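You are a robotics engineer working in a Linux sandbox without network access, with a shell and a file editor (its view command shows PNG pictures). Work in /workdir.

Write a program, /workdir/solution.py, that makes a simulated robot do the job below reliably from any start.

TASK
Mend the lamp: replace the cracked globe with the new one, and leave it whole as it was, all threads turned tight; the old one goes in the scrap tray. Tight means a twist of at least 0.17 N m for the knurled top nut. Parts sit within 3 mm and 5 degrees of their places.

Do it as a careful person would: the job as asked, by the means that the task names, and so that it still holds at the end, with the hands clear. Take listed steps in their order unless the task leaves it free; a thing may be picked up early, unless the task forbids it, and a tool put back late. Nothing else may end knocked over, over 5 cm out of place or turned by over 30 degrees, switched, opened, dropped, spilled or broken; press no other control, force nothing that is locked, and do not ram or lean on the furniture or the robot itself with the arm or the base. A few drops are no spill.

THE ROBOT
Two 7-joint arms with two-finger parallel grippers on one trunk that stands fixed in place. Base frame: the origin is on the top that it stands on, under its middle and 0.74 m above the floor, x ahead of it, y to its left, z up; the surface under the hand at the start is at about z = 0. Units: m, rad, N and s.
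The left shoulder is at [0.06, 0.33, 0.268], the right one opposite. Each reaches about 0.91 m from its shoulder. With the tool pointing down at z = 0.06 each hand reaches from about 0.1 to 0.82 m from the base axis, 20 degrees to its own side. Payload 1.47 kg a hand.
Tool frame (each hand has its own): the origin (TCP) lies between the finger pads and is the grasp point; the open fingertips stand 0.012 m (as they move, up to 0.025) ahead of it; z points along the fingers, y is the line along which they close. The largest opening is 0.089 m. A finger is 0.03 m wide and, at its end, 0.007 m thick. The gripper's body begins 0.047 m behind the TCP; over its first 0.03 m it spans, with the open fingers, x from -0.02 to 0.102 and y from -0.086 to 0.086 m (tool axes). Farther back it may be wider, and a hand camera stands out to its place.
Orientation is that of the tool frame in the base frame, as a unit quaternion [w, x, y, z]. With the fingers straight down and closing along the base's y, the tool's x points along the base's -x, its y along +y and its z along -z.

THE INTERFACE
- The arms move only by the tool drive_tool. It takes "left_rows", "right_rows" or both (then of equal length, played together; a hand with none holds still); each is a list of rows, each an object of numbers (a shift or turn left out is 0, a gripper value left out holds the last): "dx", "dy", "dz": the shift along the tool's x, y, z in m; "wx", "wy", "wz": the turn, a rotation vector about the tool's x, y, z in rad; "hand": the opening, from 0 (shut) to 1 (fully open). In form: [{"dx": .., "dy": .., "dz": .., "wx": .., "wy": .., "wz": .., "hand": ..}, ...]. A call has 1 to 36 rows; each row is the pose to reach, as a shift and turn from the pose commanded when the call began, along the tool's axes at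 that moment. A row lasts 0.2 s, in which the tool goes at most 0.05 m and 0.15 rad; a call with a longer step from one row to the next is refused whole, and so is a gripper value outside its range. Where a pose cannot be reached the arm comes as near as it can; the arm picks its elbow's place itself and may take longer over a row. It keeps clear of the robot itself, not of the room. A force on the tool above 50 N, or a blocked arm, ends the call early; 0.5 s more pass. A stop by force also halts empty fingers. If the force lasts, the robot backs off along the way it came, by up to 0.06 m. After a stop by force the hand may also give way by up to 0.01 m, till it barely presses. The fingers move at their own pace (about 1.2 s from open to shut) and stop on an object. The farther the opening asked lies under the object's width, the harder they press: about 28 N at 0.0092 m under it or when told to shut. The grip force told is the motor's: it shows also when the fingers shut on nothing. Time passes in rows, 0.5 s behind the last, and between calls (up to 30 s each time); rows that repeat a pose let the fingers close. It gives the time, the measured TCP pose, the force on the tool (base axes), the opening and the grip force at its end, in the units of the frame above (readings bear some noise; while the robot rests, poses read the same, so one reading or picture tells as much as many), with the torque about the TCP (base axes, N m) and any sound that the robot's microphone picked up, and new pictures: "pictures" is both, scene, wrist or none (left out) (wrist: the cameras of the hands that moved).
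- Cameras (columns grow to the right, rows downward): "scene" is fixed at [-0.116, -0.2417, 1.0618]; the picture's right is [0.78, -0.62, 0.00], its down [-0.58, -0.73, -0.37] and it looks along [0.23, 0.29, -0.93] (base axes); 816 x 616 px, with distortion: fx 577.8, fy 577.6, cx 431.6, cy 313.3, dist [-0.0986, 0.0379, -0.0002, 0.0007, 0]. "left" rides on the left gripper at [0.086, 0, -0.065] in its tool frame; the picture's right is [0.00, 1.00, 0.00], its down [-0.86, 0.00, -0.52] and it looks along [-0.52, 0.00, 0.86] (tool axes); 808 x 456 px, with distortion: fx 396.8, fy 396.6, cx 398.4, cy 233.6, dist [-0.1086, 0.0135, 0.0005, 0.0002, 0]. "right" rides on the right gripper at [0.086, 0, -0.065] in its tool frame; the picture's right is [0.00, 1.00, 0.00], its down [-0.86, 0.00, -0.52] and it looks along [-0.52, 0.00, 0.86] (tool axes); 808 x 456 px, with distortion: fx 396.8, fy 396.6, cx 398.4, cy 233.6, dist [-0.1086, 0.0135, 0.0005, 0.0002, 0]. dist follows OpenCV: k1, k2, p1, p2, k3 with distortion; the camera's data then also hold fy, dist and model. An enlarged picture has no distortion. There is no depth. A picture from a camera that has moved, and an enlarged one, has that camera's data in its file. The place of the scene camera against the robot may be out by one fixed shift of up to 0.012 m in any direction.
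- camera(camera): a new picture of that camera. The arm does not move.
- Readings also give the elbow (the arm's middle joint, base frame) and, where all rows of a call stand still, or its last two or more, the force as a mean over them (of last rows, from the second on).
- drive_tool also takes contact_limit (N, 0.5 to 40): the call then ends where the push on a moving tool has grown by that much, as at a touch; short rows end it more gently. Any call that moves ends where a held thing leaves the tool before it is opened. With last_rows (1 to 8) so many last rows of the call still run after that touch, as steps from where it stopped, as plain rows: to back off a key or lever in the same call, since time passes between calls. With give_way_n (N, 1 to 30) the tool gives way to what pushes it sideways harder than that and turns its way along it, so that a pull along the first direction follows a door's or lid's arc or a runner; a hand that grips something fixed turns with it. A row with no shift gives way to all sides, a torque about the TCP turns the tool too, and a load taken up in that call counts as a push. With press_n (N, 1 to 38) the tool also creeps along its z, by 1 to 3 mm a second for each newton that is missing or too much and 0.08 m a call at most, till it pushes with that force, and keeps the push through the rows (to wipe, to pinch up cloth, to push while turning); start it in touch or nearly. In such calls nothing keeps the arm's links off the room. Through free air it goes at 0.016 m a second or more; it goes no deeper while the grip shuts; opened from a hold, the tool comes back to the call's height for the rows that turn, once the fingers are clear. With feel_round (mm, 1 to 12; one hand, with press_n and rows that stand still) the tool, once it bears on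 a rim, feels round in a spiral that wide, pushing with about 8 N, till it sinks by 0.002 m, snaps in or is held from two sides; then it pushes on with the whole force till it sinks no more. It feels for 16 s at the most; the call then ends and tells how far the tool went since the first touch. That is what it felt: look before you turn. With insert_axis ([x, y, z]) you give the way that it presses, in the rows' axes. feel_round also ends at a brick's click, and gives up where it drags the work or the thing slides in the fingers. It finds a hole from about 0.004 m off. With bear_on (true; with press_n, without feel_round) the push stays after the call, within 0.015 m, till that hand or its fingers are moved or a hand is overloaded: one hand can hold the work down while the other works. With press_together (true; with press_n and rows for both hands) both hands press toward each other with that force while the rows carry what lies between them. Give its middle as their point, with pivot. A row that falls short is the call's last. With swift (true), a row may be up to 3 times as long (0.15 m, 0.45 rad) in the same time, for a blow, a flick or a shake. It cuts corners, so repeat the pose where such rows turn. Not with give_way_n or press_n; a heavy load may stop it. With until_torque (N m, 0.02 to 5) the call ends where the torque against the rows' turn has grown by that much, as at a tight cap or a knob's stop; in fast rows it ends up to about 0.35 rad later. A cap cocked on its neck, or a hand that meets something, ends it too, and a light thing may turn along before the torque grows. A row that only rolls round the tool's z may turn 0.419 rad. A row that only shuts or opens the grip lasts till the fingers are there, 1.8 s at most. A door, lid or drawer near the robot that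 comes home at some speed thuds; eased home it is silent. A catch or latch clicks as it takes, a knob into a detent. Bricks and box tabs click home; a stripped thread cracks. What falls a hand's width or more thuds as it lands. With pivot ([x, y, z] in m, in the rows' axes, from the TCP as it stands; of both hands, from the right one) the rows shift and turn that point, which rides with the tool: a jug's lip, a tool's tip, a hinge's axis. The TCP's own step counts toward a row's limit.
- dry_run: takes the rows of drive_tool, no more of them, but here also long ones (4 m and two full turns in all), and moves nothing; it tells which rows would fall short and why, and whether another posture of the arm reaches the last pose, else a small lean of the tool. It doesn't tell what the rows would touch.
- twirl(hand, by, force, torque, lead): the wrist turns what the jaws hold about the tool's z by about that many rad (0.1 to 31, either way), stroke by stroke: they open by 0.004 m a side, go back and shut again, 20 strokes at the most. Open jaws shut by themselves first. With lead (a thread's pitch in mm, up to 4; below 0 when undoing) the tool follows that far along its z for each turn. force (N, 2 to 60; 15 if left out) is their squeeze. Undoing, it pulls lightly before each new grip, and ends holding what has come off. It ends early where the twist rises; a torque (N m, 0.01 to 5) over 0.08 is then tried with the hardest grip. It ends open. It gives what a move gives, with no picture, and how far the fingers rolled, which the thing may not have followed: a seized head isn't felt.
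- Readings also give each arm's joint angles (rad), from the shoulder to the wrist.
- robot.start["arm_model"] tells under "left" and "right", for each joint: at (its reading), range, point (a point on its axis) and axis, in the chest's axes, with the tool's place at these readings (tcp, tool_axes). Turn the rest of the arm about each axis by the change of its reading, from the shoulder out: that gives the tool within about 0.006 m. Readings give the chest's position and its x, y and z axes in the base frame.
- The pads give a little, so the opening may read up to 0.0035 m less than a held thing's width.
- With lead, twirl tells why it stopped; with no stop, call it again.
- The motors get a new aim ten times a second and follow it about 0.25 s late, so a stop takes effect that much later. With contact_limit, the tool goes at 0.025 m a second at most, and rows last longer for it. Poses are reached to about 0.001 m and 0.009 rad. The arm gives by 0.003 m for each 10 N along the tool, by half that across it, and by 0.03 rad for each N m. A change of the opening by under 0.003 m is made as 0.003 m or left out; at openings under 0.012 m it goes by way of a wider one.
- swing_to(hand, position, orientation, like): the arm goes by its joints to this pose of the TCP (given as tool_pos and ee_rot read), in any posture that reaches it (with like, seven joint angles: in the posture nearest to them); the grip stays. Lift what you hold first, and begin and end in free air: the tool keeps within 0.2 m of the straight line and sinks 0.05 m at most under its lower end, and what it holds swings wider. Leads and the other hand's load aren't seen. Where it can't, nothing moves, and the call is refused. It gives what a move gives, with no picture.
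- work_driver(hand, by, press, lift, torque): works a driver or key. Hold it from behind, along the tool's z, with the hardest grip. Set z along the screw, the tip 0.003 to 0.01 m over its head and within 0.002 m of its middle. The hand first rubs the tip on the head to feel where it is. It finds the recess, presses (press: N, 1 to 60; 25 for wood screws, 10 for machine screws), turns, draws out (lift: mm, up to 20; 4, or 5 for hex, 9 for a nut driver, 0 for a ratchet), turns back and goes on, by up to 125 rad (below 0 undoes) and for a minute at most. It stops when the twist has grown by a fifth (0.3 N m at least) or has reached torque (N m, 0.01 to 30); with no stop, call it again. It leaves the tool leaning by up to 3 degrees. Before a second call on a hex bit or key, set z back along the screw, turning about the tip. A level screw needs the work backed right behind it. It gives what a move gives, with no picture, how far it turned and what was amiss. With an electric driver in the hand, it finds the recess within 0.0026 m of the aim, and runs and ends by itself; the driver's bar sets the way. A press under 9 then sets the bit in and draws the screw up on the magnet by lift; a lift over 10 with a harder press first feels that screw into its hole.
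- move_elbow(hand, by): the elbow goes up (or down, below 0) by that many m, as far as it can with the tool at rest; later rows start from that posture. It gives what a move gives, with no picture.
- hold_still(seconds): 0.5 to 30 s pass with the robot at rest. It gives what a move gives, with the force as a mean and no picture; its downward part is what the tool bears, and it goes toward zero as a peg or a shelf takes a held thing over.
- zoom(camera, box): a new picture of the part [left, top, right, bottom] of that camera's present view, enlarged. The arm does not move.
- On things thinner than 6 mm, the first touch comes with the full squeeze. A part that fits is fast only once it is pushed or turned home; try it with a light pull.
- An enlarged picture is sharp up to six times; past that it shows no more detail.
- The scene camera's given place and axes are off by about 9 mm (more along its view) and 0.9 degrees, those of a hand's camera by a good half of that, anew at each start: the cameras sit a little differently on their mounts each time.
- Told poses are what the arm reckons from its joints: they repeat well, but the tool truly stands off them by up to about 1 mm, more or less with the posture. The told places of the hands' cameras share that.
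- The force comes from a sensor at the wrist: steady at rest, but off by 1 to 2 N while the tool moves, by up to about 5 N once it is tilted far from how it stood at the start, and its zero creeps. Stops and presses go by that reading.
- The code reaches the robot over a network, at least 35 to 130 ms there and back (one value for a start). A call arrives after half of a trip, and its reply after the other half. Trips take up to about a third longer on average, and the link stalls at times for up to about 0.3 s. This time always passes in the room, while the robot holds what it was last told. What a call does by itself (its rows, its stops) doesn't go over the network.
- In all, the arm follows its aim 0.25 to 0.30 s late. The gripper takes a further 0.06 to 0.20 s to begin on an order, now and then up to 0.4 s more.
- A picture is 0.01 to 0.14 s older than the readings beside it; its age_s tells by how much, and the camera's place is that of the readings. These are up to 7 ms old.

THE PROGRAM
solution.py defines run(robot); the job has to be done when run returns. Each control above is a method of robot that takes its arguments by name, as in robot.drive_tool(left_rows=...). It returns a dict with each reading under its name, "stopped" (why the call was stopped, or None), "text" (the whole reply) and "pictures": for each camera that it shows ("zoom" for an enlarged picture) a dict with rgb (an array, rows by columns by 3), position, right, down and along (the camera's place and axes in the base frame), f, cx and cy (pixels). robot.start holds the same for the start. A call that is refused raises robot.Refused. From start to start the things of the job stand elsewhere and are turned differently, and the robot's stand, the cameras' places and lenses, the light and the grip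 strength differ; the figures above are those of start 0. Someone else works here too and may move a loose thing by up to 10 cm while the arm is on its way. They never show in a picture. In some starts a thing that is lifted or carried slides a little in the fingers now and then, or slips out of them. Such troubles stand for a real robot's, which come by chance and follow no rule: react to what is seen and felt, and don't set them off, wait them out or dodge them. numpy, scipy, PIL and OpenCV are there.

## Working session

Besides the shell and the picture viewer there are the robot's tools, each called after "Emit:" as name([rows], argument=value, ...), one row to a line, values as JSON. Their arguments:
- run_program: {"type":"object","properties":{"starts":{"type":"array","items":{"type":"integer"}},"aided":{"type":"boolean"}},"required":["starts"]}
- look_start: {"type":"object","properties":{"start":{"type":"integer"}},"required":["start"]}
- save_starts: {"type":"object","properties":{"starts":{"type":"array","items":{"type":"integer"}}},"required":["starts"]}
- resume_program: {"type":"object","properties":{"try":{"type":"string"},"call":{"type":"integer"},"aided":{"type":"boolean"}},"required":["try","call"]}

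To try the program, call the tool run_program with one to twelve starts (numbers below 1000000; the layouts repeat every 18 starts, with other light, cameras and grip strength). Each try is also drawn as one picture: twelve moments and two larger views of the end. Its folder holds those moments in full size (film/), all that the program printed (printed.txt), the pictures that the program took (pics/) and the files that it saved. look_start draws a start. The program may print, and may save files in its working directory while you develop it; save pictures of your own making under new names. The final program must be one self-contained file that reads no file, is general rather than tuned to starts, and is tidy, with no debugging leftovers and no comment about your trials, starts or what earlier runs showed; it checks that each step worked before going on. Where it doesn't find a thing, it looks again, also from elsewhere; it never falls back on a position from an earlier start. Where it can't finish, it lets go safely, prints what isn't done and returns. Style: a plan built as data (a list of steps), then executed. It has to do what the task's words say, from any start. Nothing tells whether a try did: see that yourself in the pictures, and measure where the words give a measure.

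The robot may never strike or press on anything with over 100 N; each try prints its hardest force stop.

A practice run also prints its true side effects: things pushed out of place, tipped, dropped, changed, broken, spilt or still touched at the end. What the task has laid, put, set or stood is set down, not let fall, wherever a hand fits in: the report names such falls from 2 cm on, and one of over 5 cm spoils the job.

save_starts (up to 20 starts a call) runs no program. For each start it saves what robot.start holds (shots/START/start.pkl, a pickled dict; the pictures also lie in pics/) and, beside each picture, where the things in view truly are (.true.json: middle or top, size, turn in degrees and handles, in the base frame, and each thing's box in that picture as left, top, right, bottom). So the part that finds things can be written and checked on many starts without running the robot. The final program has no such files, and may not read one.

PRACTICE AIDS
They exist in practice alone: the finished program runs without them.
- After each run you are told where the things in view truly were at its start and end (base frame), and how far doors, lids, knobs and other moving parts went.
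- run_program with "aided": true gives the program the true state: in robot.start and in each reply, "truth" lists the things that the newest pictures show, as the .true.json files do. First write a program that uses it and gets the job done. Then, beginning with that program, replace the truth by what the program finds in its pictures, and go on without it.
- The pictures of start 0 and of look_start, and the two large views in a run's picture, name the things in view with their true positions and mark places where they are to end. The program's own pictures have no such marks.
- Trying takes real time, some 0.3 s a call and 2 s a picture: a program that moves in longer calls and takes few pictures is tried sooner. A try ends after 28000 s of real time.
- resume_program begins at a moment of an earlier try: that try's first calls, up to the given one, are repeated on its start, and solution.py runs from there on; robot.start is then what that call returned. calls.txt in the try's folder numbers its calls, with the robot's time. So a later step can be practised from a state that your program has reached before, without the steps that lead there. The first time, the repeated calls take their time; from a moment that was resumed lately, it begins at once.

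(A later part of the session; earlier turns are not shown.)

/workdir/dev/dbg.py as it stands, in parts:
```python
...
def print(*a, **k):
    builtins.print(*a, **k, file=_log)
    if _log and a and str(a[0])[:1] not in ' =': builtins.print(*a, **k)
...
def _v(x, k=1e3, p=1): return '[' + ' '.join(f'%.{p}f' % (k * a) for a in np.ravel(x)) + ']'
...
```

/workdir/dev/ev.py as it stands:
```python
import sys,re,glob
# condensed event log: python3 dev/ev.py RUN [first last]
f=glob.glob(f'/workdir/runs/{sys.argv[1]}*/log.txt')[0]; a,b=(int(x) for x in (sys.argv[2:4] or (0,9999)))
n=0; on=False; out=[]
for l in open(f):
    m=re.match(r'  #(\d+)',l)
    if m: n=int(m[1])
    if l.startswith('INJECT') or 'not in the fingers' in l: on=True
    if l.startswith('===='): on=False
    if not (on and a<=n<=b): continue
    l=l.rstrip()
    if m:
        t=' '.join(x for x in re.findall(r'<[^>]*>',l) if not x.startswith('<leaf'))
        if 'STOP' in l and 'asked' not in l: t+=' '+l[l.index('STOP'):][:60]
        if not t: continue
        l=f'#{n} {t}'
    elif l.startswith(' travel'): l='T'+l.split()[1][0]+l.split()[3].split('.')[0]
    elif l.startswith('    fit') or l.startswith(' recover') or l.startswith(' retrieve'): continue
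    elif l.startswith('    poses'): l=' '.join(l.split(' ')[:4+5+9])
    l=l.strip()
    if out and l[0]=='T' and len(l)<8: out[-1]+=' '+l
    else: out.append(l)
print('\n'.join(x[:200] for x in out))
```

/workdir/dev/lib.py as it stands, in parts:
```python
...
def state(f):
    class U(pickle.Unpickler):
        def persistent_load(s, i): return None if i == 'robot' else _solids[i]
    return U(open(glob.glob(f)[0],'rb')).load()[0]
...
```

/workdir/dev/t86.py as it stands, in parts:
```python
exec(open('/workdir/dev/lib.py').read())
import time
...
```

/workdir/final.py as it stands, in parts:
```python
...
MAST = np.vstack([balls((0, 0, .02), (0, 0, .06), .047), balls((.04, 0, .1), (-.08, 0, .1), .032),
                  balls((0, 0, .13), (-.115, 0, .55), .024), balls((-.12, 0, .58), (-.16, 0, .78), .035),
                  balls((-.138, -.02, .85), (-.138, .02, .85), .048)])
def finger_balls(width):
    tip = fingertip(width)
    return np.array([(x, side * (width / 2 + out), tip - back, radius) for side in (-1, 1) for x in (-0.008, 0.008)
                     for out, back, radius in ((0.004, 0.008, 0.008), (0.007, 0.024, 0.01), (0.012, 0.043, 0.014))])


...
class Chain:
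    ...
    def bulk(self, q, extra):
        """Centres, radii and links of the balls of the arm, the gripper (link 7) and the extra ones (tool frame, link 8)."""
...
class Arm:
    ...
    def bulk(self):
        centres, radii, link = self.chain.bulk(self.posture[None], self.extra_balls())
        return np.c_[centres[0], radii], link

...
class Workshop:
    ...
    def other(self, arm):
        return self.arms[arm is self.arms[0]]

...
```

```bash
cd /workdir && sed -i "s/    if out and l\[0\]=='T'/    if out and l[:1]=='T'/" dev/ev.py && cat > dev/t87.py <<'EOF'
exec(open('/workdir/dev/lib.py').read())
import re
def gaps(job,side,q,oq,w):
    arm=job.arms[side=='r']; oth=job.other(arm)
    c,r,l=arm.chain.bulk(q[None],finger_balls(w)); c=c[0]; oc,orr,ol=oth.chain.bulk(oq[None],finger_balls(.06)); oc=oc[0]
    def g(a,b,rb,lb):
        d=np.linalg.norm(c[a,None]-b,axis=-1)-r[a,None]-rb; i,j=np.unravel_index(d.argmin(),d.shape); return d.min(),f'{d.min()*1e3:.0f}(L{l[a][i]}/{lb[j]})'
    return dict(other=g(l>=2,oc,orr,ol),mast=g(l>=2,MAST[:,:3],MAST[:,3],np.arange(99)),self7=g(l>=7,c[l<=3],r[l<=3],l[l<=3]),self5=g((l==5)|(l==6),c[l<=2],r[l<=2],l[l<=2]))
acc=[]
for d in sorted(glob.glob('/workdir/runs/04[589]*')+glob.glob('/workdir/runs/043*')+glob.glob('/workdir/runs/03[89]*')):
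    st=glob.glob(d+'/state_*')
    if not st: continue
    try: job=state(st[0])
    except Exception as e: continue
    q={'l':job.arms[0].chain.at,'r':job.arms[1].chain.at}; ref=False; last=None
    for l in open(d+'/log.txt'):
        if 'REFUSED' in l: ref=True; continue
        m=re.match(r'  #(\d+) t\d+ ([lr]) (\w+).* w([\d.]+)/.* q\[([^\]]*)\](?: like\[([^\]]*)\])?',l)
        if not m: continue
        s=m[2]; o='r' if s=='l' else 'l'; Q=np.array(m[5].split(),float); w=float(m[4])/1e3
        if ref:
            if m[6]: last=(d[-12:],m[1],s,np.array(m[6].split(),float),q[o],w)
        elif 'would meet' in l: 
            G=gaps(job,s,Q,q[o],w); print('MEET',d[-12:],m[1],s,{k:v[1] for k,v in G.items() if v[0]<.08},l[l.index('would meet'):][:40])
        else:
            if m[3]=='swing' : acc.append([v[0] for v in gaps(job,s,Q,q[o],w).values()])
        if ref and last:
            G=gaps(job,*last[2:]); print('REF',*last[:3],_v(last[3],1,2),{k:v[1] for k,v in G.items() if v[0]<.08}); last=None
        ref=False; q[s]=Q
acc=np.array(acc); print(len(acc)); print(np.round(np.percentile(acc,[0,0.3,1,3,10],axis=0)*1e3))
EOF
python3 dev/t87.py > dev/o1.txt; grep -c . dev/o1.txt; awk '{k=$2" "$3; last[k]=$0; if(!(k in o)){o[k]=n++; key[n]=k}} END{for(i=1;i<=n;i++) print last[key[i]]}' dev/o1.txt | cut -c1-190 | tail -75
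```

```text
117
REF /045_start85 3 l [1.36 0.76 -0.05 0.80 0.04 1.58 -0.81] {'other': '9(L6/4)'}
REF /045_start85 4 l [1.36 0.76 -0.05 0.80 0.04 1.58 -0.81] {'other': '9(L6/4)'}
REF /045_start85 5 l [1.36 0.76 -0.05 0.80 0.04 1.58 -0.81] {'other': '9(L6/4)'}
REF /045_start85 6 l [1.36 0.76 -0.05 0.80 0.04 1.58 -0.81] {'other': '9(L6/4)'}
REF /045_start85 9 l [1.15 0.79 0.42 0.79 -0.29 1.61 -0.65] {'other': '11(L6/4)'}
REF /045_start85 10 l [1.15 0.79 0.42 0.79 -0.29 1.61 -0.65] {'other': '11(L6/4)'}
REF /045_start85 11 l [1.15 0.79 0.42 0.79 -0.29 1.61 -0.65] {'other': '11(L6/4)'}
REF 48_start1060 208 r [1.39 0.54 -0.13 0.98 0.07 1.62 0.82] {'other': '17(L4/7)'}
MEET 48_start1060 228 l {'other': '22(L7/1)'} would meet the other arm; short by 0.019
REF 48_start1060 229 l [1.68 -0.55 -0.02 1.54 -0.01 2.15 2.86] {}
REF /048_start60 412 r [1.35 0.54 -0.00 1.12 0.00 1.48 -0.75] {'other': '32(L6/4)'}
REF /048_start60 413 r [1.35 0.54 -0.00 1.12 0.00 1.48 -0.75] {'other': '32(L6/4)'}
REF /048_start60 414 r [1.35 0.54 -0.00 1.12 0.00 1.48 -0.75] {'other': '32(L6/4)'}
REF /048_start60 415 r [1.35 0.54 -0.00 1.12 0.00 1.48 -0.75] {'other': '32(L6/4)'}
REF /049_start77 284 r [2.36 -0.88 -0.01 1.64 -0.01 2.38 -1.20] {}
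REF /049_start77 287 r [2.44 -1.35 0.20 2.67 0.20 1.81 -1.66] {'self7': '11(L8/2)'}
REF /049_start77 288 r [2.44 -1.35 0.20 2.67 0.20 1.81 -1.66] {'self7': '11(L8/2)'}
REF /049_start77 289 r [2.44 -1.35 0.20 2.67 0.20 1.81 -1.66] {'self7': '11(L8/2)'}
REF /049_start77 290 r [2.44 -1.35 0.20 2.67 0.20 1.81 -1.66] {'self7': '11(L8/2)'}
REF /049_start77 308 r [-2.88 -1.07 0.00 1.07 0.15 2.96 -2.13] {'self7': '47(L8/3)'}
REF /049_start77 309 r [-2.88 -1.07 0.00 1.07 0.15 2.96 -2.13] {'self7': '47(L8/3)'}
REF /049_start77 318 r [-2.31 -1.40 -0.18 2.68 -0.18 1.85 -0.83] {'self7': '10(L8/1)'}
REF /049_start77 319 r [-2.18 -1.37 -0.09 2.58 -0.09 1.92 -0.83] {'self7': '15(L8/1)'}
REF /049_start77 320 r [-2.18 -1.37 -0.09 2.58 -0.09 1.92 -0.83] {'self7': '15(L8/1)'}
REF /049_start77 344 r [2.37 -0.92 -0.10 1.62 -0.12 2.44 -2.19] {}
REF /049_start77 448 r [2.20 -0.37 -0.00 1.42 -0.00 2.09 1.44] {'mast': '6(L7/31)'}
REF /049_start77 449 r [2.20 -0.37 -0.00 1.42 -0.00 2.09 1.44] {'mast': '6(L7/31)'}
REF /049_start77 450 r [2.20 -0.37 -0.00 1.42 -0.00 2.09 1.44] {'mast': '6(L7/31)'}
REF /049_start77 451 r [2.20 -0.37 -0.00 1.42 -0.00 2.09 1.44] {'mast': '6(L7/31)'}
REF /049_start77 506 l [0.27 0.95 1.92 1.62 -0.91 1.87 0.38] {'other': '67(L6/7)'}
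REF /049_start81 170 l [2.59 -1.54 -0.00 2.70 -0.00 1.97 -0.03] {'self7': '8(L8/1)'}
REF /049_start81 171 l [2.59 -1.54 -0.00 2.70 -0.00 1.97 -0.03] {'self7': '8(L8/1)'}
REF /049_start81 172 l [2.57 -1.49 -0.02 2.65 -0.02 1.98 -0.02] {'self7': '10(L8/1)'}
REF /049_start81 177 l [-2.94 -1.50 0.04 2.70 0.04 1.94 0.22] {'self7': '7(L8/1)'}
REF /049_start81 178 l [-2.94 -1.50 0.04 2.70 0.04 1.94 0.22] {'self7': '7(L8/1)'}
REF /049_start81 179 l [-2.94 -1.50 0.04 2.70 0.04 1.94 0.22] {'self7': '7(L8/1)'}
REF /049_start81 180 l [-2.94 -1.50 0.04 2.70 0.04 1.94 0.22] {'self7': '7(L8/1)'}
REF /049_start81 186 l [2.59 -1.54 -0.00 2.70 -0.00 1.97 -0.03] {'self7': '8(L8/1)'}
REF /049_start81 187 l [2.59 -1.54 -0.00 2.70 -0.00 1.97 -0.03] {'self7': '8(L8/1)'}
REF /049_start81 188 l [2.59 -1.54 -0.00 2.70 -0.00 1.97 -0.03] {'self7': '8(L8/1)'}
REF /049_start81 189 l [2.59 -1.54 -0.00 2.70 -0.00 1.97 -0.03] {'self7': '8(L8/1)'}
REF /049_start84 209 r [1.74 0.81 -0.82 0.97 0.56 1.56 2.11] {'other': '30(L6/4)'}
REF /049_start84 210 r [1.74 0.81 -0.82 0.97 0.56 1.56 2.11] {'other': '30(L6/4)'}
REF /049_start84 211 r [1.74 0.81 -0.82 0.97 0.56 1.56 2.11] {'other': '30(L6/4)'}
REF /049_start84 212 r [1.74 0.81 -0.82 0.97 0.56 1.56 2.11] {'other': '30(L6/4)'}
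REF /049_start84 295 r [1.87 0.81 -1.02 1.09 0.67 1.56 -1.08] {'other': '14(L6/4)', 'mast': '73(L4/25)'}
REF /049_start84 296 r [1.87 0.81 -1.02 1.09 0.67 1.56 -1.08] {'other': '14(L6/4)', 'mast': '73(L4/25)'}
REF /049_start84 297 r [1.86 0.74 -0.98 1.11 0.60 1.57 -0.99] {'other': '19(L6/4)'}
REF /049_start84 298 r [1.67 0.66 -0.66 1.01 0.40 1.59 -0.79] {'other': '19(L6/4)'}
REF /049_start84 299 r [1.67 0.66 -0.66 1.01 0.40 1.59 -0.79] {'other': '19(L6/4)'}
REF /049_start85 3 l [1.36 0.76 -0.05 0.80 0.04 1.58 -0.81] {'other': '13(L6/4)'}
REF /049_start85 4 l [1.36 0.76 -0.05 0.80 0.04 1.58 -0.81] {'other': '13(L6/4)'}
REF /049_start85 5 l [1.36 0.76 -0.05 0.80 0.04 1.58 -0.81] {'other': '13(L6/4)'}
REF /049_start85 6 l [1.36 0.76 -0.05 0.80 0.04 1.58 -0.81] {'other': '13(L6/4)'}
REF /049_start85 9 l [1.15 0.79 0.42 0.79 -0.29 1.61 -0.65] {'other': '14(L6/4)'}
REF /049_start85 10 l [1.15 0.79 0.42 0.79 -0.29 1.61 -0.65] {'other': '14(L6/4)'}
REF /049_start85 11 l [1.15 0.79 0.42 0.79 -0.29 1.61 -0.65] {'other': '14(L6/4)'}
REF /049_start85 278 r [-0.32 -0.42 0.37 0.98 -0.26 2.81 1.54] {'self7': '64(L8/3)'}
REF /049_start85 279 r [-0.32 -0.42 0.37 0.98 -0.26 2.81 1.54] {'self7': '64(L8/3)'}
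REF /049_start85 280 r [-0.32 -0.42 0.37 0.98 -0.26 2.81 1.54] {'self7': '64(L8/3)'}
REF /049_start85 427 l [-1.82 -1.48 -0.14 2.69 -0.15 1.92 -1.88] {'other': '39(L3/4)', 'mast': '57(L4/17)', 'self7': '10(L8/1)'}
REF /049_start85 428 l [-1.82 -1.48 -0.14 2.69 -0.15 1.92 -1.88] {'other': '39(L3/4)', 'mast': '57(L4/17)', 'self7': '10(L8/1)'}
REF /049_start85 429 l [-1.77 -1.41 -0.14 2.56 -0.15 1.99 -1.76] {'other': '44(L3/4)', 'mast': '49(L4/18)', 'self7': '18(L8/1)'}
REF /049_start85 430 l [-2.30 -1.45 -0.00 2.70 -0.00 1.89 -2.30] {'other': '64(L4/4)', 'self7': '8(L8/1)'}
REF /049_start85 431 l [-2.30 -1.45 -0.00 2.70 -0.00 1.89 -2.30] {'other': '64(L4/4)', 'self7': '8(L8/1)'}
REF /049_start85 432 l [-2.28 -1.40 -0.02 2.65 -0.02 1.89 -2.12] {'other': '61(L4/4)', 'self7': '14(L8/1)'}
REF /049_start85 436 l [-2.78 -1.48 0.14 2.69 0.15 1.92 -2.72] {'self7': '10(L8/1)'}
REF /049_start85 437 l [-2.78 -1.48 0.14 2.69 0.15 1.92 -2.72] {'self7': '10(L8/1)'}
REF /049_start85 438 l [-2.71 -1.44 0.13 2.64 0.14 1.94 -2.70] {'self7': '12(L8/1)'}
1664
[[ 14.   3.  15. 111.]
 [ 18.  13.  17. 122.]
 [ 22.  24.  26. 136.]
 [ 36.  44.  71. 173.]
 [ 56.  80. 147. 195.]]
```

```bash
cd /workdir; ls; ls dev; wc -l src/*.py; cat build.sh; cat dev/ed.py
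```

```text
__pycache__
build.sh
dev
final.py
pics
runs
shots
solution.py
src
start0
a.py
ba0.py
caps.py
col.py
cols.pkl
dbg.py
e1.py
e72.py
e73.py
e74.py
e76.py
e80.py
e81.py
ed.py
ev.py
ex1.py
ex2.py
ex3.py
ex4.py
ex5.py
ex6.py
ex7.py
ex8.py
exp1.py
exp10.py
exp2.py
exp3.py
exp4.py
exp5.py
exp6.py
exp7.py
exp8.py
exp9.py
expc.py
expd.py
flt.py
hull.pkl
hull.py
hull2.py
hull3.py
hull_f.py
inject.py
inject_drops.py
k1.py
k2.py
lg.py
lib.py
log.sh
m.png
m2.png
mont.py
n1.py
n2.py
n3.py
o1.txt
o2.txt
prof.py
rect.py
resume.txt
sheet0.png
sheet1.png
sheet2.png
sim.py
slides.py
src_v1
src_v2
src_v3
src_v4
src_v5
src_v6
summ.py
summ2.py
t1.py
t10.py
t11.py
t12.py
t13.py
t2.py
t3.py
t4.py
t5.py
t6.py
t63.py
t64.py
t65.py
t66.py
t67.py
t68.py
t69.py
t7.py
t70.py
t71.py
t75.py
t77.py
t78.py
t8.py
t80.py
t81.py
t82.py
t83.py
t84.py
t85.py
t86.py
t87.py
t9.py
t_on.py
tw.py
vt.py
w1.py
w2.py
wall.py
xl.py
yaw.py
    61 src/a_head.py
   175 src/b_shapes.py
   163 src/c_vision.py
    76 src/d_search.py
   106 src/e_chain.py
    66 src/f_room.py
   157 src/g_route.py
   165 src/h_arm.py
   277 src/i_job.py
   664 src/j_work.py
  1910 total
#!/bin/sh
cd /workdir
cat src/*.py > final.py
if [ "$1" = final ]; then cp final.py solution.py; else cat final.py dev/dbg.py > solution.py; fi
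python3 -m py_compile solution.py && wc -l solution.py
def sub(f,a,b,n=1):
    f='/workdir/src/'+[x for x in __import__('os').listdir('/workdir/src') if x.startswith(f)][0]
    s=open(f).read(); assert s.count(a)>=1,(f,a); open(f,'w').write(s.replace(a,b,n))
def between(f,a,b,new):
    f='/workdir/src/'+[x for x in __import__('os').listdir('/workdir/src') if x.startswith(f)][0]
    s=open(f).read(); i=s.index(a); j=s.index(b,i) if b else len(s); open(f,'w').write(s[:i]+new+s[j:])
```

```bash
cd /workdir; cat src/j_work.py
```

```text
PROBES = [(0, 0), (0, 0), *(0.0016 * CIRCLE[[0, 10, 7, 17, 13, 3]]), *(0.0032 * CIRCLE[[0, 10, 5, 15, 2, 12, 8, 18]])]
TIGHT, TIGHT_ENOUGH = 0.32, 0.23
STROKE = np.pi / 2  # a quarter turn: each new grip then centres the nut where the last one could not
STROKE_PRESS = 0.002  # bearing down this far keeps the loose lamp from sliding
NUT_CLEAR = 0.035  # the opening at which the fingers pass round the nut
LEAD = THREAD_PITCH / (2 * np.pi)
WHOLE_THREAD = (THREAD_START - PARTS['top nut'].seat) / LEAD
PINCH_PLAY, TIPS_TOGETHER = 0.016, 0.004
MIDDLE_THIRD = [269, 138, 539, 318]  # of a hand camera's picture
HEADINGS = np.arange(12) * np.pi / 6
SLANTS = np.array([-0.6, -0.3, 0.0, 0.3, 0.6, 0.97])  # from the first to the last, a held part makes a quarter turn
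REST_POSES = [(0, 0), (np.pi, 0), *itertools.product(np.radians([45, 90, 130]), HEADINGS)]


def next_rest(axis):
    """For a part held with this axis (tool frame): the slant that lays it down nearest to upright, and its tilt then."""
    for tilt in np.array([0, 1, -1, 2]) * np.pi / 2:
        slant = wrapped(tilt - np.arctan2(-axis[0], -axis[2]))
        if SLANTS[0] - 0.15 < slant < SLANTS[-1] + 0.15:
            return np.clip(slant, SLANTS[0], SLANTS[-1]), tilt


def rest_fit(views, body):
    """Fits a body that rests on a floor in some pose; returns how well the views show it and agree on it, and the body."""
    body = fit(views, body, [0.01, 0.01, 0.002, 0.15, 0.15, 0.3], (), FIRST_FIT)[0].resting_on(body.bottom)
    bodies, _, found = zip(*(fit([view], body, ON_BENCH / 3, (), FIRST_FIT[4:8]) for view in views))
    middles = np.array([seen.middle for seen in bodies])
    return np.mean(found) - 80 * apart(middles, middles.mean(0)).mean(), body.moved(middles.mean(0) - body.middle)


def pinch_places(name, body, axes):
    """Where the TCP goes for hands with these axes to nip a part by their tips, with no corner of a finger too low."""
    across, along, tip = axes[..., 0], axes[..., 2], fingertip(PARTS[name].width)
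    level = PARTS[name].grip - tip
    tips = body.foot + level * body.axis + 0.004 * (body.axis + along)
    lowest = body.bottom + (level if body.axis[2] > 0.98 else 0.002)
    excess = np.maximum(lowest + 0.015 * abs(across[:, 2:]) - tips[:, 2:], 0)
    slide = np.minimum(excess / np.maximum(abs(across[:, 2:]), 1e-3), 0.011) * np.sign(across[:, 2:])
    return tips + slide * across + (excess - slide * across[:, 2:]) * UP - tip * along


class Job(Workshop):
    """The steps of the plan. Each can be begun again after a trouble, and goes on from how things stand."""

    def __init__(self, robot):
        super().__init__(robot)
        self.undone, self.push, self.last_arm = 0.0, 13.0, None
        self.spots, self.bad_spots = {}, []

    # ---- steps

    def survey(self):
        if not self.mounts:
            if 'lamp' not in self.things:
                self.hunt('lamp', self.views)
            for name in LAID_OUT[1:]:
                self.find(name, self.views)
            self.map_room()
            station = cheapest(self.lamp_station(arm, 'top nut') for arm in self.arms)
            self.travel(station)
            self.last_arm = station.arm
            self.sight(station.arm, 'lamp')
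        if 'scene' not in self.mounts:
            self.set_scene_camera()
        for name in LAID_OUT[1:]:
            self.hunt(name, self.views)
            for body in self.matches(name, self.views, self.things[name].foot, 0.03, 0.3)[:1]:
                self.things[name] = body
        self.map_room()

    def carry(self, name, goal):
        if name in self.astray and self.retrieve(name, goal):
            return
        arm = next((arm for arm in self.arms if arm.load == name), None)
        if arm is None:
            station = self.station_to_take(name, goal)
            if station.cost > AWKWARD and name not in self.stack:
                self.astray[name] = self.things[name].foot
                raise Moved(f'the {name} stands where an upright hand cannot take it')
            arm = self.last_arm = station.arm
            self.take(station, name)
        if goal == 'bench':
            return self.set_aside([arm])
        station = self.goal_station(arm, name, goal)
        if station.cost > AWKWARD + self.goal_station(self.other(arm), name, goal).cost:
            self.set_aside([arm, self.other(arm)])
            raise Moved(f'the {name} is handed over')
        self.travel(station)
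        if goal == 'tray':
            self.put_in_tray(arm)
        else:
            self.put_on_lamp(arm)

    def loosen(self):
        twists = self.wrench(-0.08, lambda twists: len(twists) > 7 and max(twists[-3:]) < 0.09)
        if max(twists[-3:]) > 0.09:
            self.push = min(self.push + 2, 20)
            raise Trouble('the top nut does not come loose')

    def run_down(self):
        if 'top nut' not in self.stack:
            self.carry('top nut', 'lamp')
        arm = self.reach_nut(1)
        axes, stops = arm.aim[1], 0
        while self.undone > -4 and stops < 3:
            rolled = self.stroke(arm, STROKE, STROKE_PRESS, step=0.4 if self.undone > 3.5 else 0.1, until_torque=0.06)
            stops = stops + 1 if rolled < STROKE - 0.1 else 0
            if stops and self.undone < 1.5:
                break
            self.shift_grip(arm, rolled, axes)
        arm.set_jaws(PARTS['top nut'].opening)
        self.rise(arm)
        if self.undone > 7:
            self.take(self.station_to_take('top nut', 'lamp'), 'top nut')
            raise Trouble('the top nut runs stiff, so it is started anew')

    def tighten(self):
        twists = self.wrench(0.06, lambda twists: np.mean(twists[-2:]) > TIGHT or np.sum(np.array(twists) > 0.2) > 7)
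        if np.mean(sorted(twists)[-3:]) < TIGHT_ENOUGH:
            self.push = min(self.push + 2, 20)
            raise Trouble('the top nut is not tight yet')

    def inspect(self):
        for arm in self.arms:
            self.rise(arm)
        view = self.sight(self.last_arm, 'lamp')
        if fit([view], self.things['lamp'], ON_BENCH)[2] < 0.4 or not self.shows_on_lamp(view, 'top nut'):
            raise Trouble('the lamp does not look whole')

    # ---- choosing

    def reluctance(self, station):
        return station.cost + 10 * (station.arm.side not in self.mounts) + 12 * (station.arm is not self.last_arm)

    def hand_with(self, name):
        part = PARTS[name]
        return np.vstack([finger_balls(part.opening), body_balls(part_at(name, part.grip * UP, -UP))])

    def lamp_station(self, arm, name, way=-1, coming_from=None):
        part = PARTS[name]
        least = max(ROD_TIP + part.grip + 0.012, 0.28)
        return self.station(arm, self.things['lamp'].foot, part.seat + part.grip,
                            [TRAVEL_HEIGHT, (TRAVEL_HEIGHT + least) / 2, least], 'lamp',
                            way * STROKE * np.array([2, 1]) if name == 'top nut' else [0.0], self.hand_with(name), coming_from,
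                            part.solid.radius * (name not in self.stack))

    def bench_station(self, arm, name, foot, target, coming_from=None):
        return self.station(arm, foot, foot[2] + PARTS[name].grip, [TRAVEL_HEIGHT, 0.26, 0.18], target, [0.0],
                            self.hand_with(name), coming_from)

    def goal_station(self, arm, name, goal, coming_from=None):
        if goal == 'lamp':
            return self.lamp_station(arm, name, 1, coming_from)
        return self.bench_station(arm, name, self.things['tray'].foot + TRAY_FLOOR * UP, 'tray', coming_from)

    def station_to_take(self, name, goal):
        """Chooses the arm that takes a part, with an eye to where the part is to go."""
        stations = [self.lamp_station(arm, name) if name in self.stack
                    else self.bench_station(arm, name, self.things[name].foot, name) for arm in self.arms]
        onward = np.zeros(2) if goal == 'bench' else np.array(
            [self.goal_station(s.arm, name, goal, s.postures[0]).cost for s in stations])
        onward = np.minimum(onward, onward[::-1] + AWKWARD)
        return stations[np.argmin([self.reluctance(station) for station in stations] + onward)]

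    def free_spot(self, name, arms, station_at):
        """A place of bare bench for a part, near the lamp, where the arms have good stations."""
        ground, radius = GRID[:, :, 0], PARTS[name].solid.radius
        taken = list(self.things.values()) + [part_at(*spot) for spot in self.spots.items()]
        clearance = [apart(ground, thing.foot) - thing.radius for thing in taken]
        spare = np.min([self.room.bare] + clearance, 0) - radius
        distance = apart(ground, self.things['lamp'].foot)
        costs = strain(spare, 0.05) + 20 * abs(distance - 0.19) + strain(self.room.trust, 0.08) + BLOCKED * (spare < 0.01)
        for spot in self.bad_spots:
            costs += 30 * (apart(ground, spot) < 0.05)
        for arm in arms:
            costs += 60 * np.maximum(abs(apart(ground, arm.chain.base) - 0.45) - 0.15, 0)
        best = BLOCKED, None
        for _ in range(12):
            cell = np.unravel_index(costs.argmin(), costs.shape)
            if costs[cell] + 4 < best[0]:
                cost = costs[cell] + sum(station_at(arm, ground[cell]).cost for arm in arms)
                best = min(best, (cost, ground[cell]), key=lambda choice: choice[0])
            costs[apart(ground, ground[cell]) < 0.06] += BLOCKED
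        if best[1] is None:
            raise Trouble(f'there is no room for the {name}')
        return best[1]

    def set_scene_camera(self):
        """Corrects the scene camera by the lamp, whose place is now known."""
        view, lamp = self.look('scene'), self.things['lamp']
        for seen in self.matches('lamp', [view], lamp.foot, 0.09, 0.3)[:1]:
            shift = view.pixels(seen.middle) - view.pixels(lamp.middle)
            self.mounts['scene'] = np.r_[0, 0, 0, shift[1] / view.f, -shift[0] / view.f, 0]
        self.keep_views('scene', [view])

    # ---- taking

    def take(self, station, name):
        arm, part, on_lamp = station.arm, PARTS[name], name in self.stack
        self.travel(station)
        home = 'lamp' if on_lamp else name
        self.sight(arm, home)
        arm.opening = part.opening
        arm.drive(self.things[home].foot + (on_lamp * part.seat + part.solid.height + 0.04) * UP)
        view = self.sight(arm, home)
        body = self.things[home]
        if on_lamp:
            body = self.nut_on_lamp() if name == 'top nut' else self.part_on_lamp(view, name)
        self.come_round(arm, name, body)
        if on_lamp and name == 'top nut':
            self.unscrew(arm)
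        else:
            arm.shut_on(name)
            if on_lamp and not self.comes_free(arm, part.entry - part.seat + 0.005):
                raise Trouble(f'the {name} does not come off')
        position, axes = arm.pose
        aside = 0 if on_lamp else axes[:, 0] * (axes[:2, 0] @ (body.foot - position)[:2])
        arm.hold(name, part_at(name, position + aside + part.grip * axes[:, 2], -axes[:, 2]))
        if on_lamp:
            self.restack(self.stack[:-1])
        else:
            del self.things[name]
        self.rise(arm)

    def fit_on_lamp(self, view, name, slack):
        """Fits a part at its place on the lamp; returns its body and the share of its lines that were found."""
        foot = self.things['lamp'].foot
        below = lamp_with([other for other in self.stack if other != name], foot)
        return fit([view], part_at(name, foot + PARTS[name].seat * UP), slack, [below], FIRST_FIT[3:])[::2]

    def shows_on_lamp(self, view, name):
        return self.fit_on_lamp(view, name, [0.002, 0.002, 0.003, 0.02, 0.02, 0])[1] > 0.4

    def part_on_lamp(self, view, name):
        body, found = self.fit_on_lamp(view, name, ON_BENCH / 10)
        return body if found > 0.4 else part_at(name, self.things['lamp'].foot + PARTS[name].seat * UP)

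    def nut_on_lamp(self):
        height = min(PARTS['top nut'].seat + LEAD * max(self.undone, 0), THREAD_START)
        return part_at('top nut', self.things['lamp'].foot + height * UP)

    def come_round(self, arm, name, body):
        """Lowers the open fingers round a part."""
        arm.opening, grasp = PARTS[name].opening, body.foot + PARTS[name].grip * UP
        if arm.aim[0][2] > grasp[2] + 0.04 or apart(arm.aim[0], grasp) > 0.002:
            arm.drive(grasp + 0.03 * UP)
        if arm.drive(grasp, step=0.005, contact_limit=5):
            raise Trouble(f'the fingers met something on their way round the {name}')

    def comes_free(self, arm, way=0.012):
        """Pulls lightly at the gripped part, and goes back if the lamp holds it."""
        height = arm.pose[0][2]
        if not arm.rise_to(height + way, step=way / 10, contact_limit=7 + max(arm.reading('ft_force')[2], 0) / 2):
            return True
        arm.rise_to(height)
        return False

    # ---- the nut

    def reach_nut(self, way):
        """Brings open fingers round the nut on the lamp, to turn it that way; returns the arm."""
        station = min((self.lamp_station(arm, 'top nut', way) for arm in self.arms), key=self.reluctance)
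        arm = self.last_arm = station.arm
        self.travel(station)
        self.sight(arm, 'lamp')
        arm.opening = PARTS['top nut'].opening
        arm.drive(self.nut_on_lamp().foot + 0.06 * UP)
        self.sight(arm, 'lamp')
        self.come_round(arm, 'top nut', self.nut_on_lamp())
        return arm

    def face_flats(self, arm, way):
        """Feels the eight-sided nut's width at three rolls, and turns the fingers to where it is least."""
        widths = []
        for _ in range(3):
            arm.shut_on('top nut')
            widths.append(arm.width)
            arm.set_jaws(NUT_CLEAR)
            arm.roll(way * np.pi / 12)
        phase = np.angle(-np.dot(widths, np.exp(2j * np.pi * np.arange(3) / 3))) % (2 * np.pi) / 8
        arm.roll(way * (phase - np.pi / 4))

    def wrench(self, step, enough):
        """Turns the nut in small steps till the twists read are enough or the fingers ride up, and returns them.
        The hand bears straight down meanwhile, so that the loose lamp neither tips nor turns along."""
        way = np.sign(step)
        arm = self.reach_nut(way)
        self.face_flats(arm, way)
        force, torque, twists = arm.reading('ft_force'), arm.reading('ft_torque')[2], [0.0]
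        arm.shut_on('top nut')
        width = arm.width
        for share in (0, 0.4, 0.8, 1, 1, 1):
            arm.bear(force + share * self.push * UP)
        while len(twists) < 30 and not enough(twists) and arm.width < width + 0.0007:
            arm.bear(force + self.push * UP, step)
            self.undone, width = self.undone - step, min(width, arm.width)
            twists.append(way * (arm.reading('ft_torque')[2] - torque))
        for share in (0.3, 0, 0):
            arm.bear(force + share * self.push * UP)
        arm.set_jaws(PARTS['top nut'].opening)
        arm.aim = arm.pose
        self.rise(arm)
< truncated lines 305-373 >
....bring_load(arm, np.r_[foot[:2], entry + 0.005], step=0.005, contact_limit=5):
            if not self.bring_load(arm, foot - 0.01 * UP, step=0.002, contact_limit=3.5):
                return -np.inf
        return arm.holding.foot[2] - foot[2]

    def stand_on(self, arm, foot):
        """Sets the held part down on a level place, feeling its way from above anything that could stand there."""
        name = arm.load
        self.bring_load(arm, foot + 0.09 * UP)
        if not -0.008 < self.lower_load(arm, foot, foot[2]) < 0.012:
            raise Trouble(f'the {name} does not come to stand where it should')
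        self.things[name], arm.load = part_at(name, np.r_[arm.holding.foot[:2], foot[2]]), None
        arm.set_jaws(PARTS[name].opening)
        self.rise(arm)

    def set_aside(self, arms):
        """Stands the first arm's part on the bench, where the arms reach it. Larger parts choose their places first."""
        arm = arms[0]
        for name in self.stack[1:] + [arm.load]:
            if name not in self.spots:
                self.spots[name] = self.free_spot(name, arms, lambda arm, spot: self.bench_station(arm, name, spot, 'bench'))
        spot = self.spots.pop(arm.load)
        self.bad_spots.append(spot)
        self.travel(self.bench_station(arm, arm.load, spot, 'bench'))
        self.see_load(arm, self.look(arm.side, arm.holding))
        self.stand_on(arm, spot)
        self.bad_spots.pop()

    def put_in_tray(self, arm):
        view = self.look(arm.side, self.things['tray'])
        self.see_load(arm, view)
        self.sight(arm, 'tray', view)
        name = arm.load
        self.stand_on(arm, self.things['tray'].foot + TRAY_FLOOR * UP)
        view = self.look(arm.side, self.things[name])
        if fit([view], self.things[name], ON_BENCH)[2] < 0.3:
            self.astray[name] = self.things[name].foot
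            raise Moved(f'the {name} does not show in the tray')

    def put_on_lamp(self, arm):
        name = arm.load
        part, top = PARTS[name], arm.aim[0][2]
        seat = THREAD_START if name == 'top nut' else part.seat
        hover = min(ROD_TIP + 0.02, top - part.grip)
        self.bring_load(arm, self.things['lamp'].foot + hover * UP - part.solid.radius * arm.aim[1][:, 0])
        view = self.look(arm.side, self.things['lamp'])
        self.see_load(arm, view)
        self.sight(arm, 'lamp', view)
        centre = self.things['lamp'].foot
        self.bring_load(arm, centre + hover * UP)
        for probe in PROBES:
            foot = centre + np.r_[probe, seat]
            if self.lower_load(arm, foot, part.entry) > part.leeway:
                arm.roll(0.0, pauses=8, press_n=6)
            if arm.holding.foot[2] - seat < part.leeway:
                break
            arm.rise_to(arm.pose[0][2] + 0.005)
            self.see_load(arm, self.look(arm.side, arm.holding))
        else:
            raise Trouble(f'the {name} does not go onto the lamp')
        arm.load = None
        self.restack(self.stack + [name])
        if name == 'top nut':
            self.start_thread(arm)
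        arm.set_jaws(part.opening)
        self.rise(arm)

    # ---- a part gone astray

    def retrieve(self, name, goal):
        """Brings a part back to stand upright in good reach; tells whether it is at its goal already."""
        laid = False
        for _ in range(8):
            arm = next((arm for arm in self.arms if arm.load == name), None)
            if arm is None:
                body = self.locate(name)
                scrapped = goal == 'tray' and self.things['tray'].beyond(body.middle) < -0.01
                if scrapped or body.axis[2] > 0.98 and self.station_to_take(name, goal).cost < AWKWARD / 2:
                    self.things[name] = body if scrapped else part_at(name, body.foot)
                    del self.astray[name]
                    return scrapped or laid and goal == 'bench'
                station, self.things[name] = min(((self.station_to_pinch(name, end), end) for end in body.either_end()),
                                                 key=lambda choice: choice[0].cost)
                if station.cost > AWKWARD:
                    self.drag(name)
                    continue
                arm = self.pinch(station, name)
            self.lay_down(arm)
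            laid = True
        raise Trouble(f'the {name} does not come to stand upright')

    def locate(self, name):
        """Finds where a part lies and how; places that only look like it are passed over."""
        for _ in range(8):
            if name not in self.things:
                self.hunt(name, self.look_round(name))
            place = self.things[name].middle * [1, 1, 0]
            views = self.mask_rivals(name, self.look_closely(place))
            for body in self.matches(name, views, place, 0.15)[:1] if views else ():
                self.things[name], floor = body, TRAY_FLOOR * (self.things['tray'].beyond(body.middle) < 0)
                if apart(body.middle, place) > 0.04:
                    break
                agreement, body = max((rest_fit(views, part_lying(name, np.r_[body.middle[:2], floor], *pose))
                                       for pose in REST_POSES), key=lambda result: result[0])
                if agreement > 0.4:
                    self.things[name], self.mirages = body.either_end()[0], []
                    self.room.trust_up_to(body)
                    return self.things[name]
            else:
                self.mirages.append(self.things.pop(name).middle)
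        raise Trouble(f'the {name} was not found')

    def look_closely(self, place):
        """Enlarged views of a place from three sides."""
        backs, around = facing(HEADINGS, 0 * HEADINGS)[..., 0], place + np.c_[0.02 * CIRCLE, np.full(len(CIRCLE), 0.01)]
        positions, views = place + SLANT_HEIGHT * UP + 0.127 * backs, []
        penalties = np.array([100 * self.things['lamp'].hides(around, eye).mean() for eye in positions + 0.065 * UP + 0.086 * backs])
        for _ in range(3):
            station = cheapest(self.slanted_station(arm, positions, HEADINGS, 0 * HEADINGS, penalties + 40 * (arm.side not in self.mounts))
                           for arm in self.arms)
            arm = station.arm
            if station.cost > (90 if views else BLOCKED):
                break
            if arm.side not in self.mounts:
                self.travel(self.lamp_station(arm, 'top nut'))
                self.sight(arm, 'lamp')
            self.travel(station)
            reply = self.robot.zoom(camera=arm.side, box=MIDDLE_THIRD)
            views.append(self.look(arm.side, picture=reply['pictures']['zoom']))
            penalties += 100 * ramp(backs @ arm.aim[1][:, 0], -0.4, 1) ** 2
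        return views

    def lean_down(self, station, beyond, force):
        """Goes to a slanted station and feels its way in; returns how far above its end the hand stops."""
        arm = station.arm
        (position,), (axes,) = arm.chain.pose(station.postures[-1:])
        before = position - RUN_IN * axes[:, 2]
        self.travel(station)
        arm.drive(np.r_[before[:2], SLANT_HEIGHT], axes)
        arm.drive(before)
        arm.drive(position + beyond * axes[:, 2], step=0.003, contact_limit=force)
        return arm.pose[0][2] - position[2]

    def station_to_pinch(self, name, body):
        """The slant liked best is the one from which the part can be laid down nearest to upright."""
        turns = np.linspace(0, 2 * np.pi, 24 if abs(body.axis[2]) > 0.98 else 2, endpoint=False)
        headings, slants = np.array(list(itertools.product(np.arctan2(body.axis[1], body.axis[0]) + turns, SLANTS))).T
        axes = facing(headings, slants)
        penalties = [20 * abs(next_rest(axis)[1]) for axis in body.axis @ axes] + 8 * abs(slants)
        return cheapest(self.slanted_station(arm, pinch_places(name, body, axes), headings, slants, penalties, name,
                                         finger_balls(PARTS[name].width + PINCH_PLAY)) for arm in self.arms)

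    def pinch(self, station, name):
        arm = self.last_arm = station.arm
        arm.opening = PARTS[name].width + PINCH_PLAY
        if self.lean_down(station, 0.0, 5) > 0.003:
            arm.shunned.append(station.postures[-1])
            raise Trouble(f'the fingers met something on their way round the {name}')
        arm.shut_on(name)
        (position, axes), body = arm.pose, self.things.pop(name)
        arm.hold(name, body.moved(axes[:, 1] * (axes[:, 1] @ (position - body.middle))))
        self.rise(arm)
        return arm

    def station_to_drag(self, name):
        headings, slants = np.array(list(itertools.product(HEADINGS, SLANTS))).T
        across, _, along = facing(headings, slants).transpose(2, 0, 1)
        points = np.vstack([points for _, points in self.things[name].patches()])
        tips = points[points[:, 2] > points[:, 2].max() - 0.002].mean(0) + across * np.clip(0.05 * across[:, 2:], -0.012, 0.012)
        return cheapest(self.slanted_station(arm, tips - fingertip(TIPS_TOGETHER) * along, headings, slants, 8 * abs(slants), name,
                                         finger_balls(TIPS_TOGETHER)) for arm in self.arms)

    def way_out(self, station, name):
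        """The shift that takes a part farthest from all things, and that the hand can follow."""
        arm, ways = station.arm, np.c_[0.05 * CIRCLE, np.zeros(len(CIRCLE))]
        path = self.things[name].middle + np.multiply.outer([0.3, 0.6, 1], ways)
        gaps = [thing.gaps(path) for other, thing in self.things.items() if other != name] + [*self.room.gaps(path)] \
            + [apart(path, base) - 0.07 for base in (arm.chain.base, self.other(arm).chain.base, MAST[0, :3])]
        postures = np.tile(station.postures[-1], (len(ways), 1))
        costs = self.planner(arm, extra=finger_balls(TIPS_TOGETHER)).glide(postures, arm.chain.pose(postures)[0] + ways, target=name)[0]
        return ways[np.argmin(costs - 2000 * np.min(gaps, 0).mean(0))]

    def drag(self, name):
        """Draws a part that is hemmed in toward open ground, with the fingertips pressed lightly on its top."""
        station = self.station_to_drag(name)
        arm, way = station.arm, self.way_out(station, name)
        arm.opening = TIPS_TOGETHER
        if self.lean_down(station, 0.03, 2.5) > 0.012:
            raise Trouble(f'the fingers met something on their way to the {name}')
        arm.drive(arm.aim[0] + way, step=0.004, press_n=3)
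        arm.aim, self.things[name] = arm.pose, self.things[name].moved(way)
        self.rise(arm)

    def station_to_lay(self, arm, spot):
        """Laid on its side, a part is to point where the hand has room to lean when it takes it again."""
        slant, tilt = next_rest(arm.held.axis)
        slants, onward = np.full(len(HEADINGS), slant), 0
        axes = facing(HEADINGS, slants)
        bottom = part_at(arm.load, axes[0] @ arm.held.foot, axes[0] @ arm.held.axis).bottom
        positions = spot - axes @ arm.held.middle * [1, 1, 0] - bottom * UP
        if tilt:
            onward = self.planner(arm).slanted_stations(positions, HEADINGS + np.pi * (tilt > 0), 0 * slants + SLANTS[0], 'bench', 0.0)[0]
        return self.slanted_station(arm, positions, HEADINGS, slants, np.minimum(onward, 100), 'bench')

    def lay_down(self, arm):
        name = arm.load
        spot = self.free_spot(name, [arm], self.station_to_lay)
        self.bad_spots.append(spot)
        if self.lean_down(self.station_to_lay(arm, spot), 0.003, 3) > 0.016:
            raise Trouble(f'the {name} does not come to lie where it should')
        self.things[name], self.astray[name], arm.load = arm.holding, spot, None
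        arm.set_jaws(PARTS[name].width + PINCH_PLAY)
        self.rise(arm)

    # ---- after a trouble

    def recover(self):
        self.spots.clear()
        for arm in self.arms:
            name = arm.gripped
            lost = arm.has_lost and (name != 'top nut' or self.undone > WHOLE_THREAD - 2)
            if lost:
                arm.load, self.astray[name] = None, arm.pose[0] * [1, 1, 0]
                self.restack([other for other in self.stack if other != name])
                self.things.pop(name, None)
            with suppress(Trouble):
                if not arm.load and arm.opening == 0:
                    arm.set_jaws(max(PARTS[name].opening, min(arm.width + 0.01, FULL_OPENING)))
                self.rise(arm)
                if lost:
                    self.find_lost(arm, name)

    def find_lost(self, arm, name):
        """A part that has left the fingers is first sought under the hand: on the bench, or back on the lamp."""
        if apart(self.astray[name], self.things['lamp'].foot) > 0.09:
            self.things[name] = part_at(name, self.astray[name])
            return
        view = self.look(arm.side, self.things['lamp'])
        if self.shows_on_lamp(view, name) or self.shows_on_lamp(self.sight(arm, 'lamp', view), name):
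            self.restack(self.stack + [name])
            del self.astray[name]

    def let_go(self):
        """Sets down what the hands still hold: on a free place, or else where they are."""
        for arm in self.arms:
            if arm.load:
                attempt(self, 'let go', *((Job.lay_down, arm) if arm.load in self.astray else (Job.set_aside, [arm])))
            if arm.load:
                with suppress(Trouble):
                    arm.rise_to(0.02, step=0.01, contact_limit=4)
                    arm.load = None
                    arm.set_jaws(FULL_OPENING)
                    self.rise(arm)


PLAN = [
    ('find the lamp, the scrap tray and the new globe', Job.survey),
    ('loosen the top nut', Job.loosen),
    ('unscrew the top nut and set it aside', Job.carry, 'top nut', 'bench'),
    ('set the cowl aside', Job.carry, 'cowl', 'bench'),
    ('set the shade aside', Job.carry, 'shade', 'bench'),
    ('put the cracked globe in the scrap tray', Job.carry, 'cracked globe', 'tray'),
    ('fit the new globe', Job.carry, 'new globe', 'lamp'),
    ('put the shade back', Job.carry, 'shade', 'lamp'),
    ('put the cowl back', Job.carry, 'cowl', 'lamp'),
    ('start the top nut on its thread', Job.carry, 'top nut', 'lamp'),
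    ('run the top nut down', Job.run_down),
    ('turn the top nut tight', Job.tighten),
    ('take the hands clear and look the lamp over', Job.inspect),
]


def attempt(job, title, step, *arguments):
    """Does a step, beginning it anew after each trouble; tells whether it got done."""
    for _ in range(10):
        try:
            step(job, *arguments)
            return True
        except Trouble as trouble:
            print(f'{title}: {trouble}')
            job.recover()
    return False


def run(robot):
    job = Job(robot)
    for number, entry in enumerate(PLAN):
        if not attempt(job, *entry):
            job.let_go()
            print('Not done:', '; '.join(title for title, *_ in PLAN[number:]))
            return
    print('The lamp is mended.')
```

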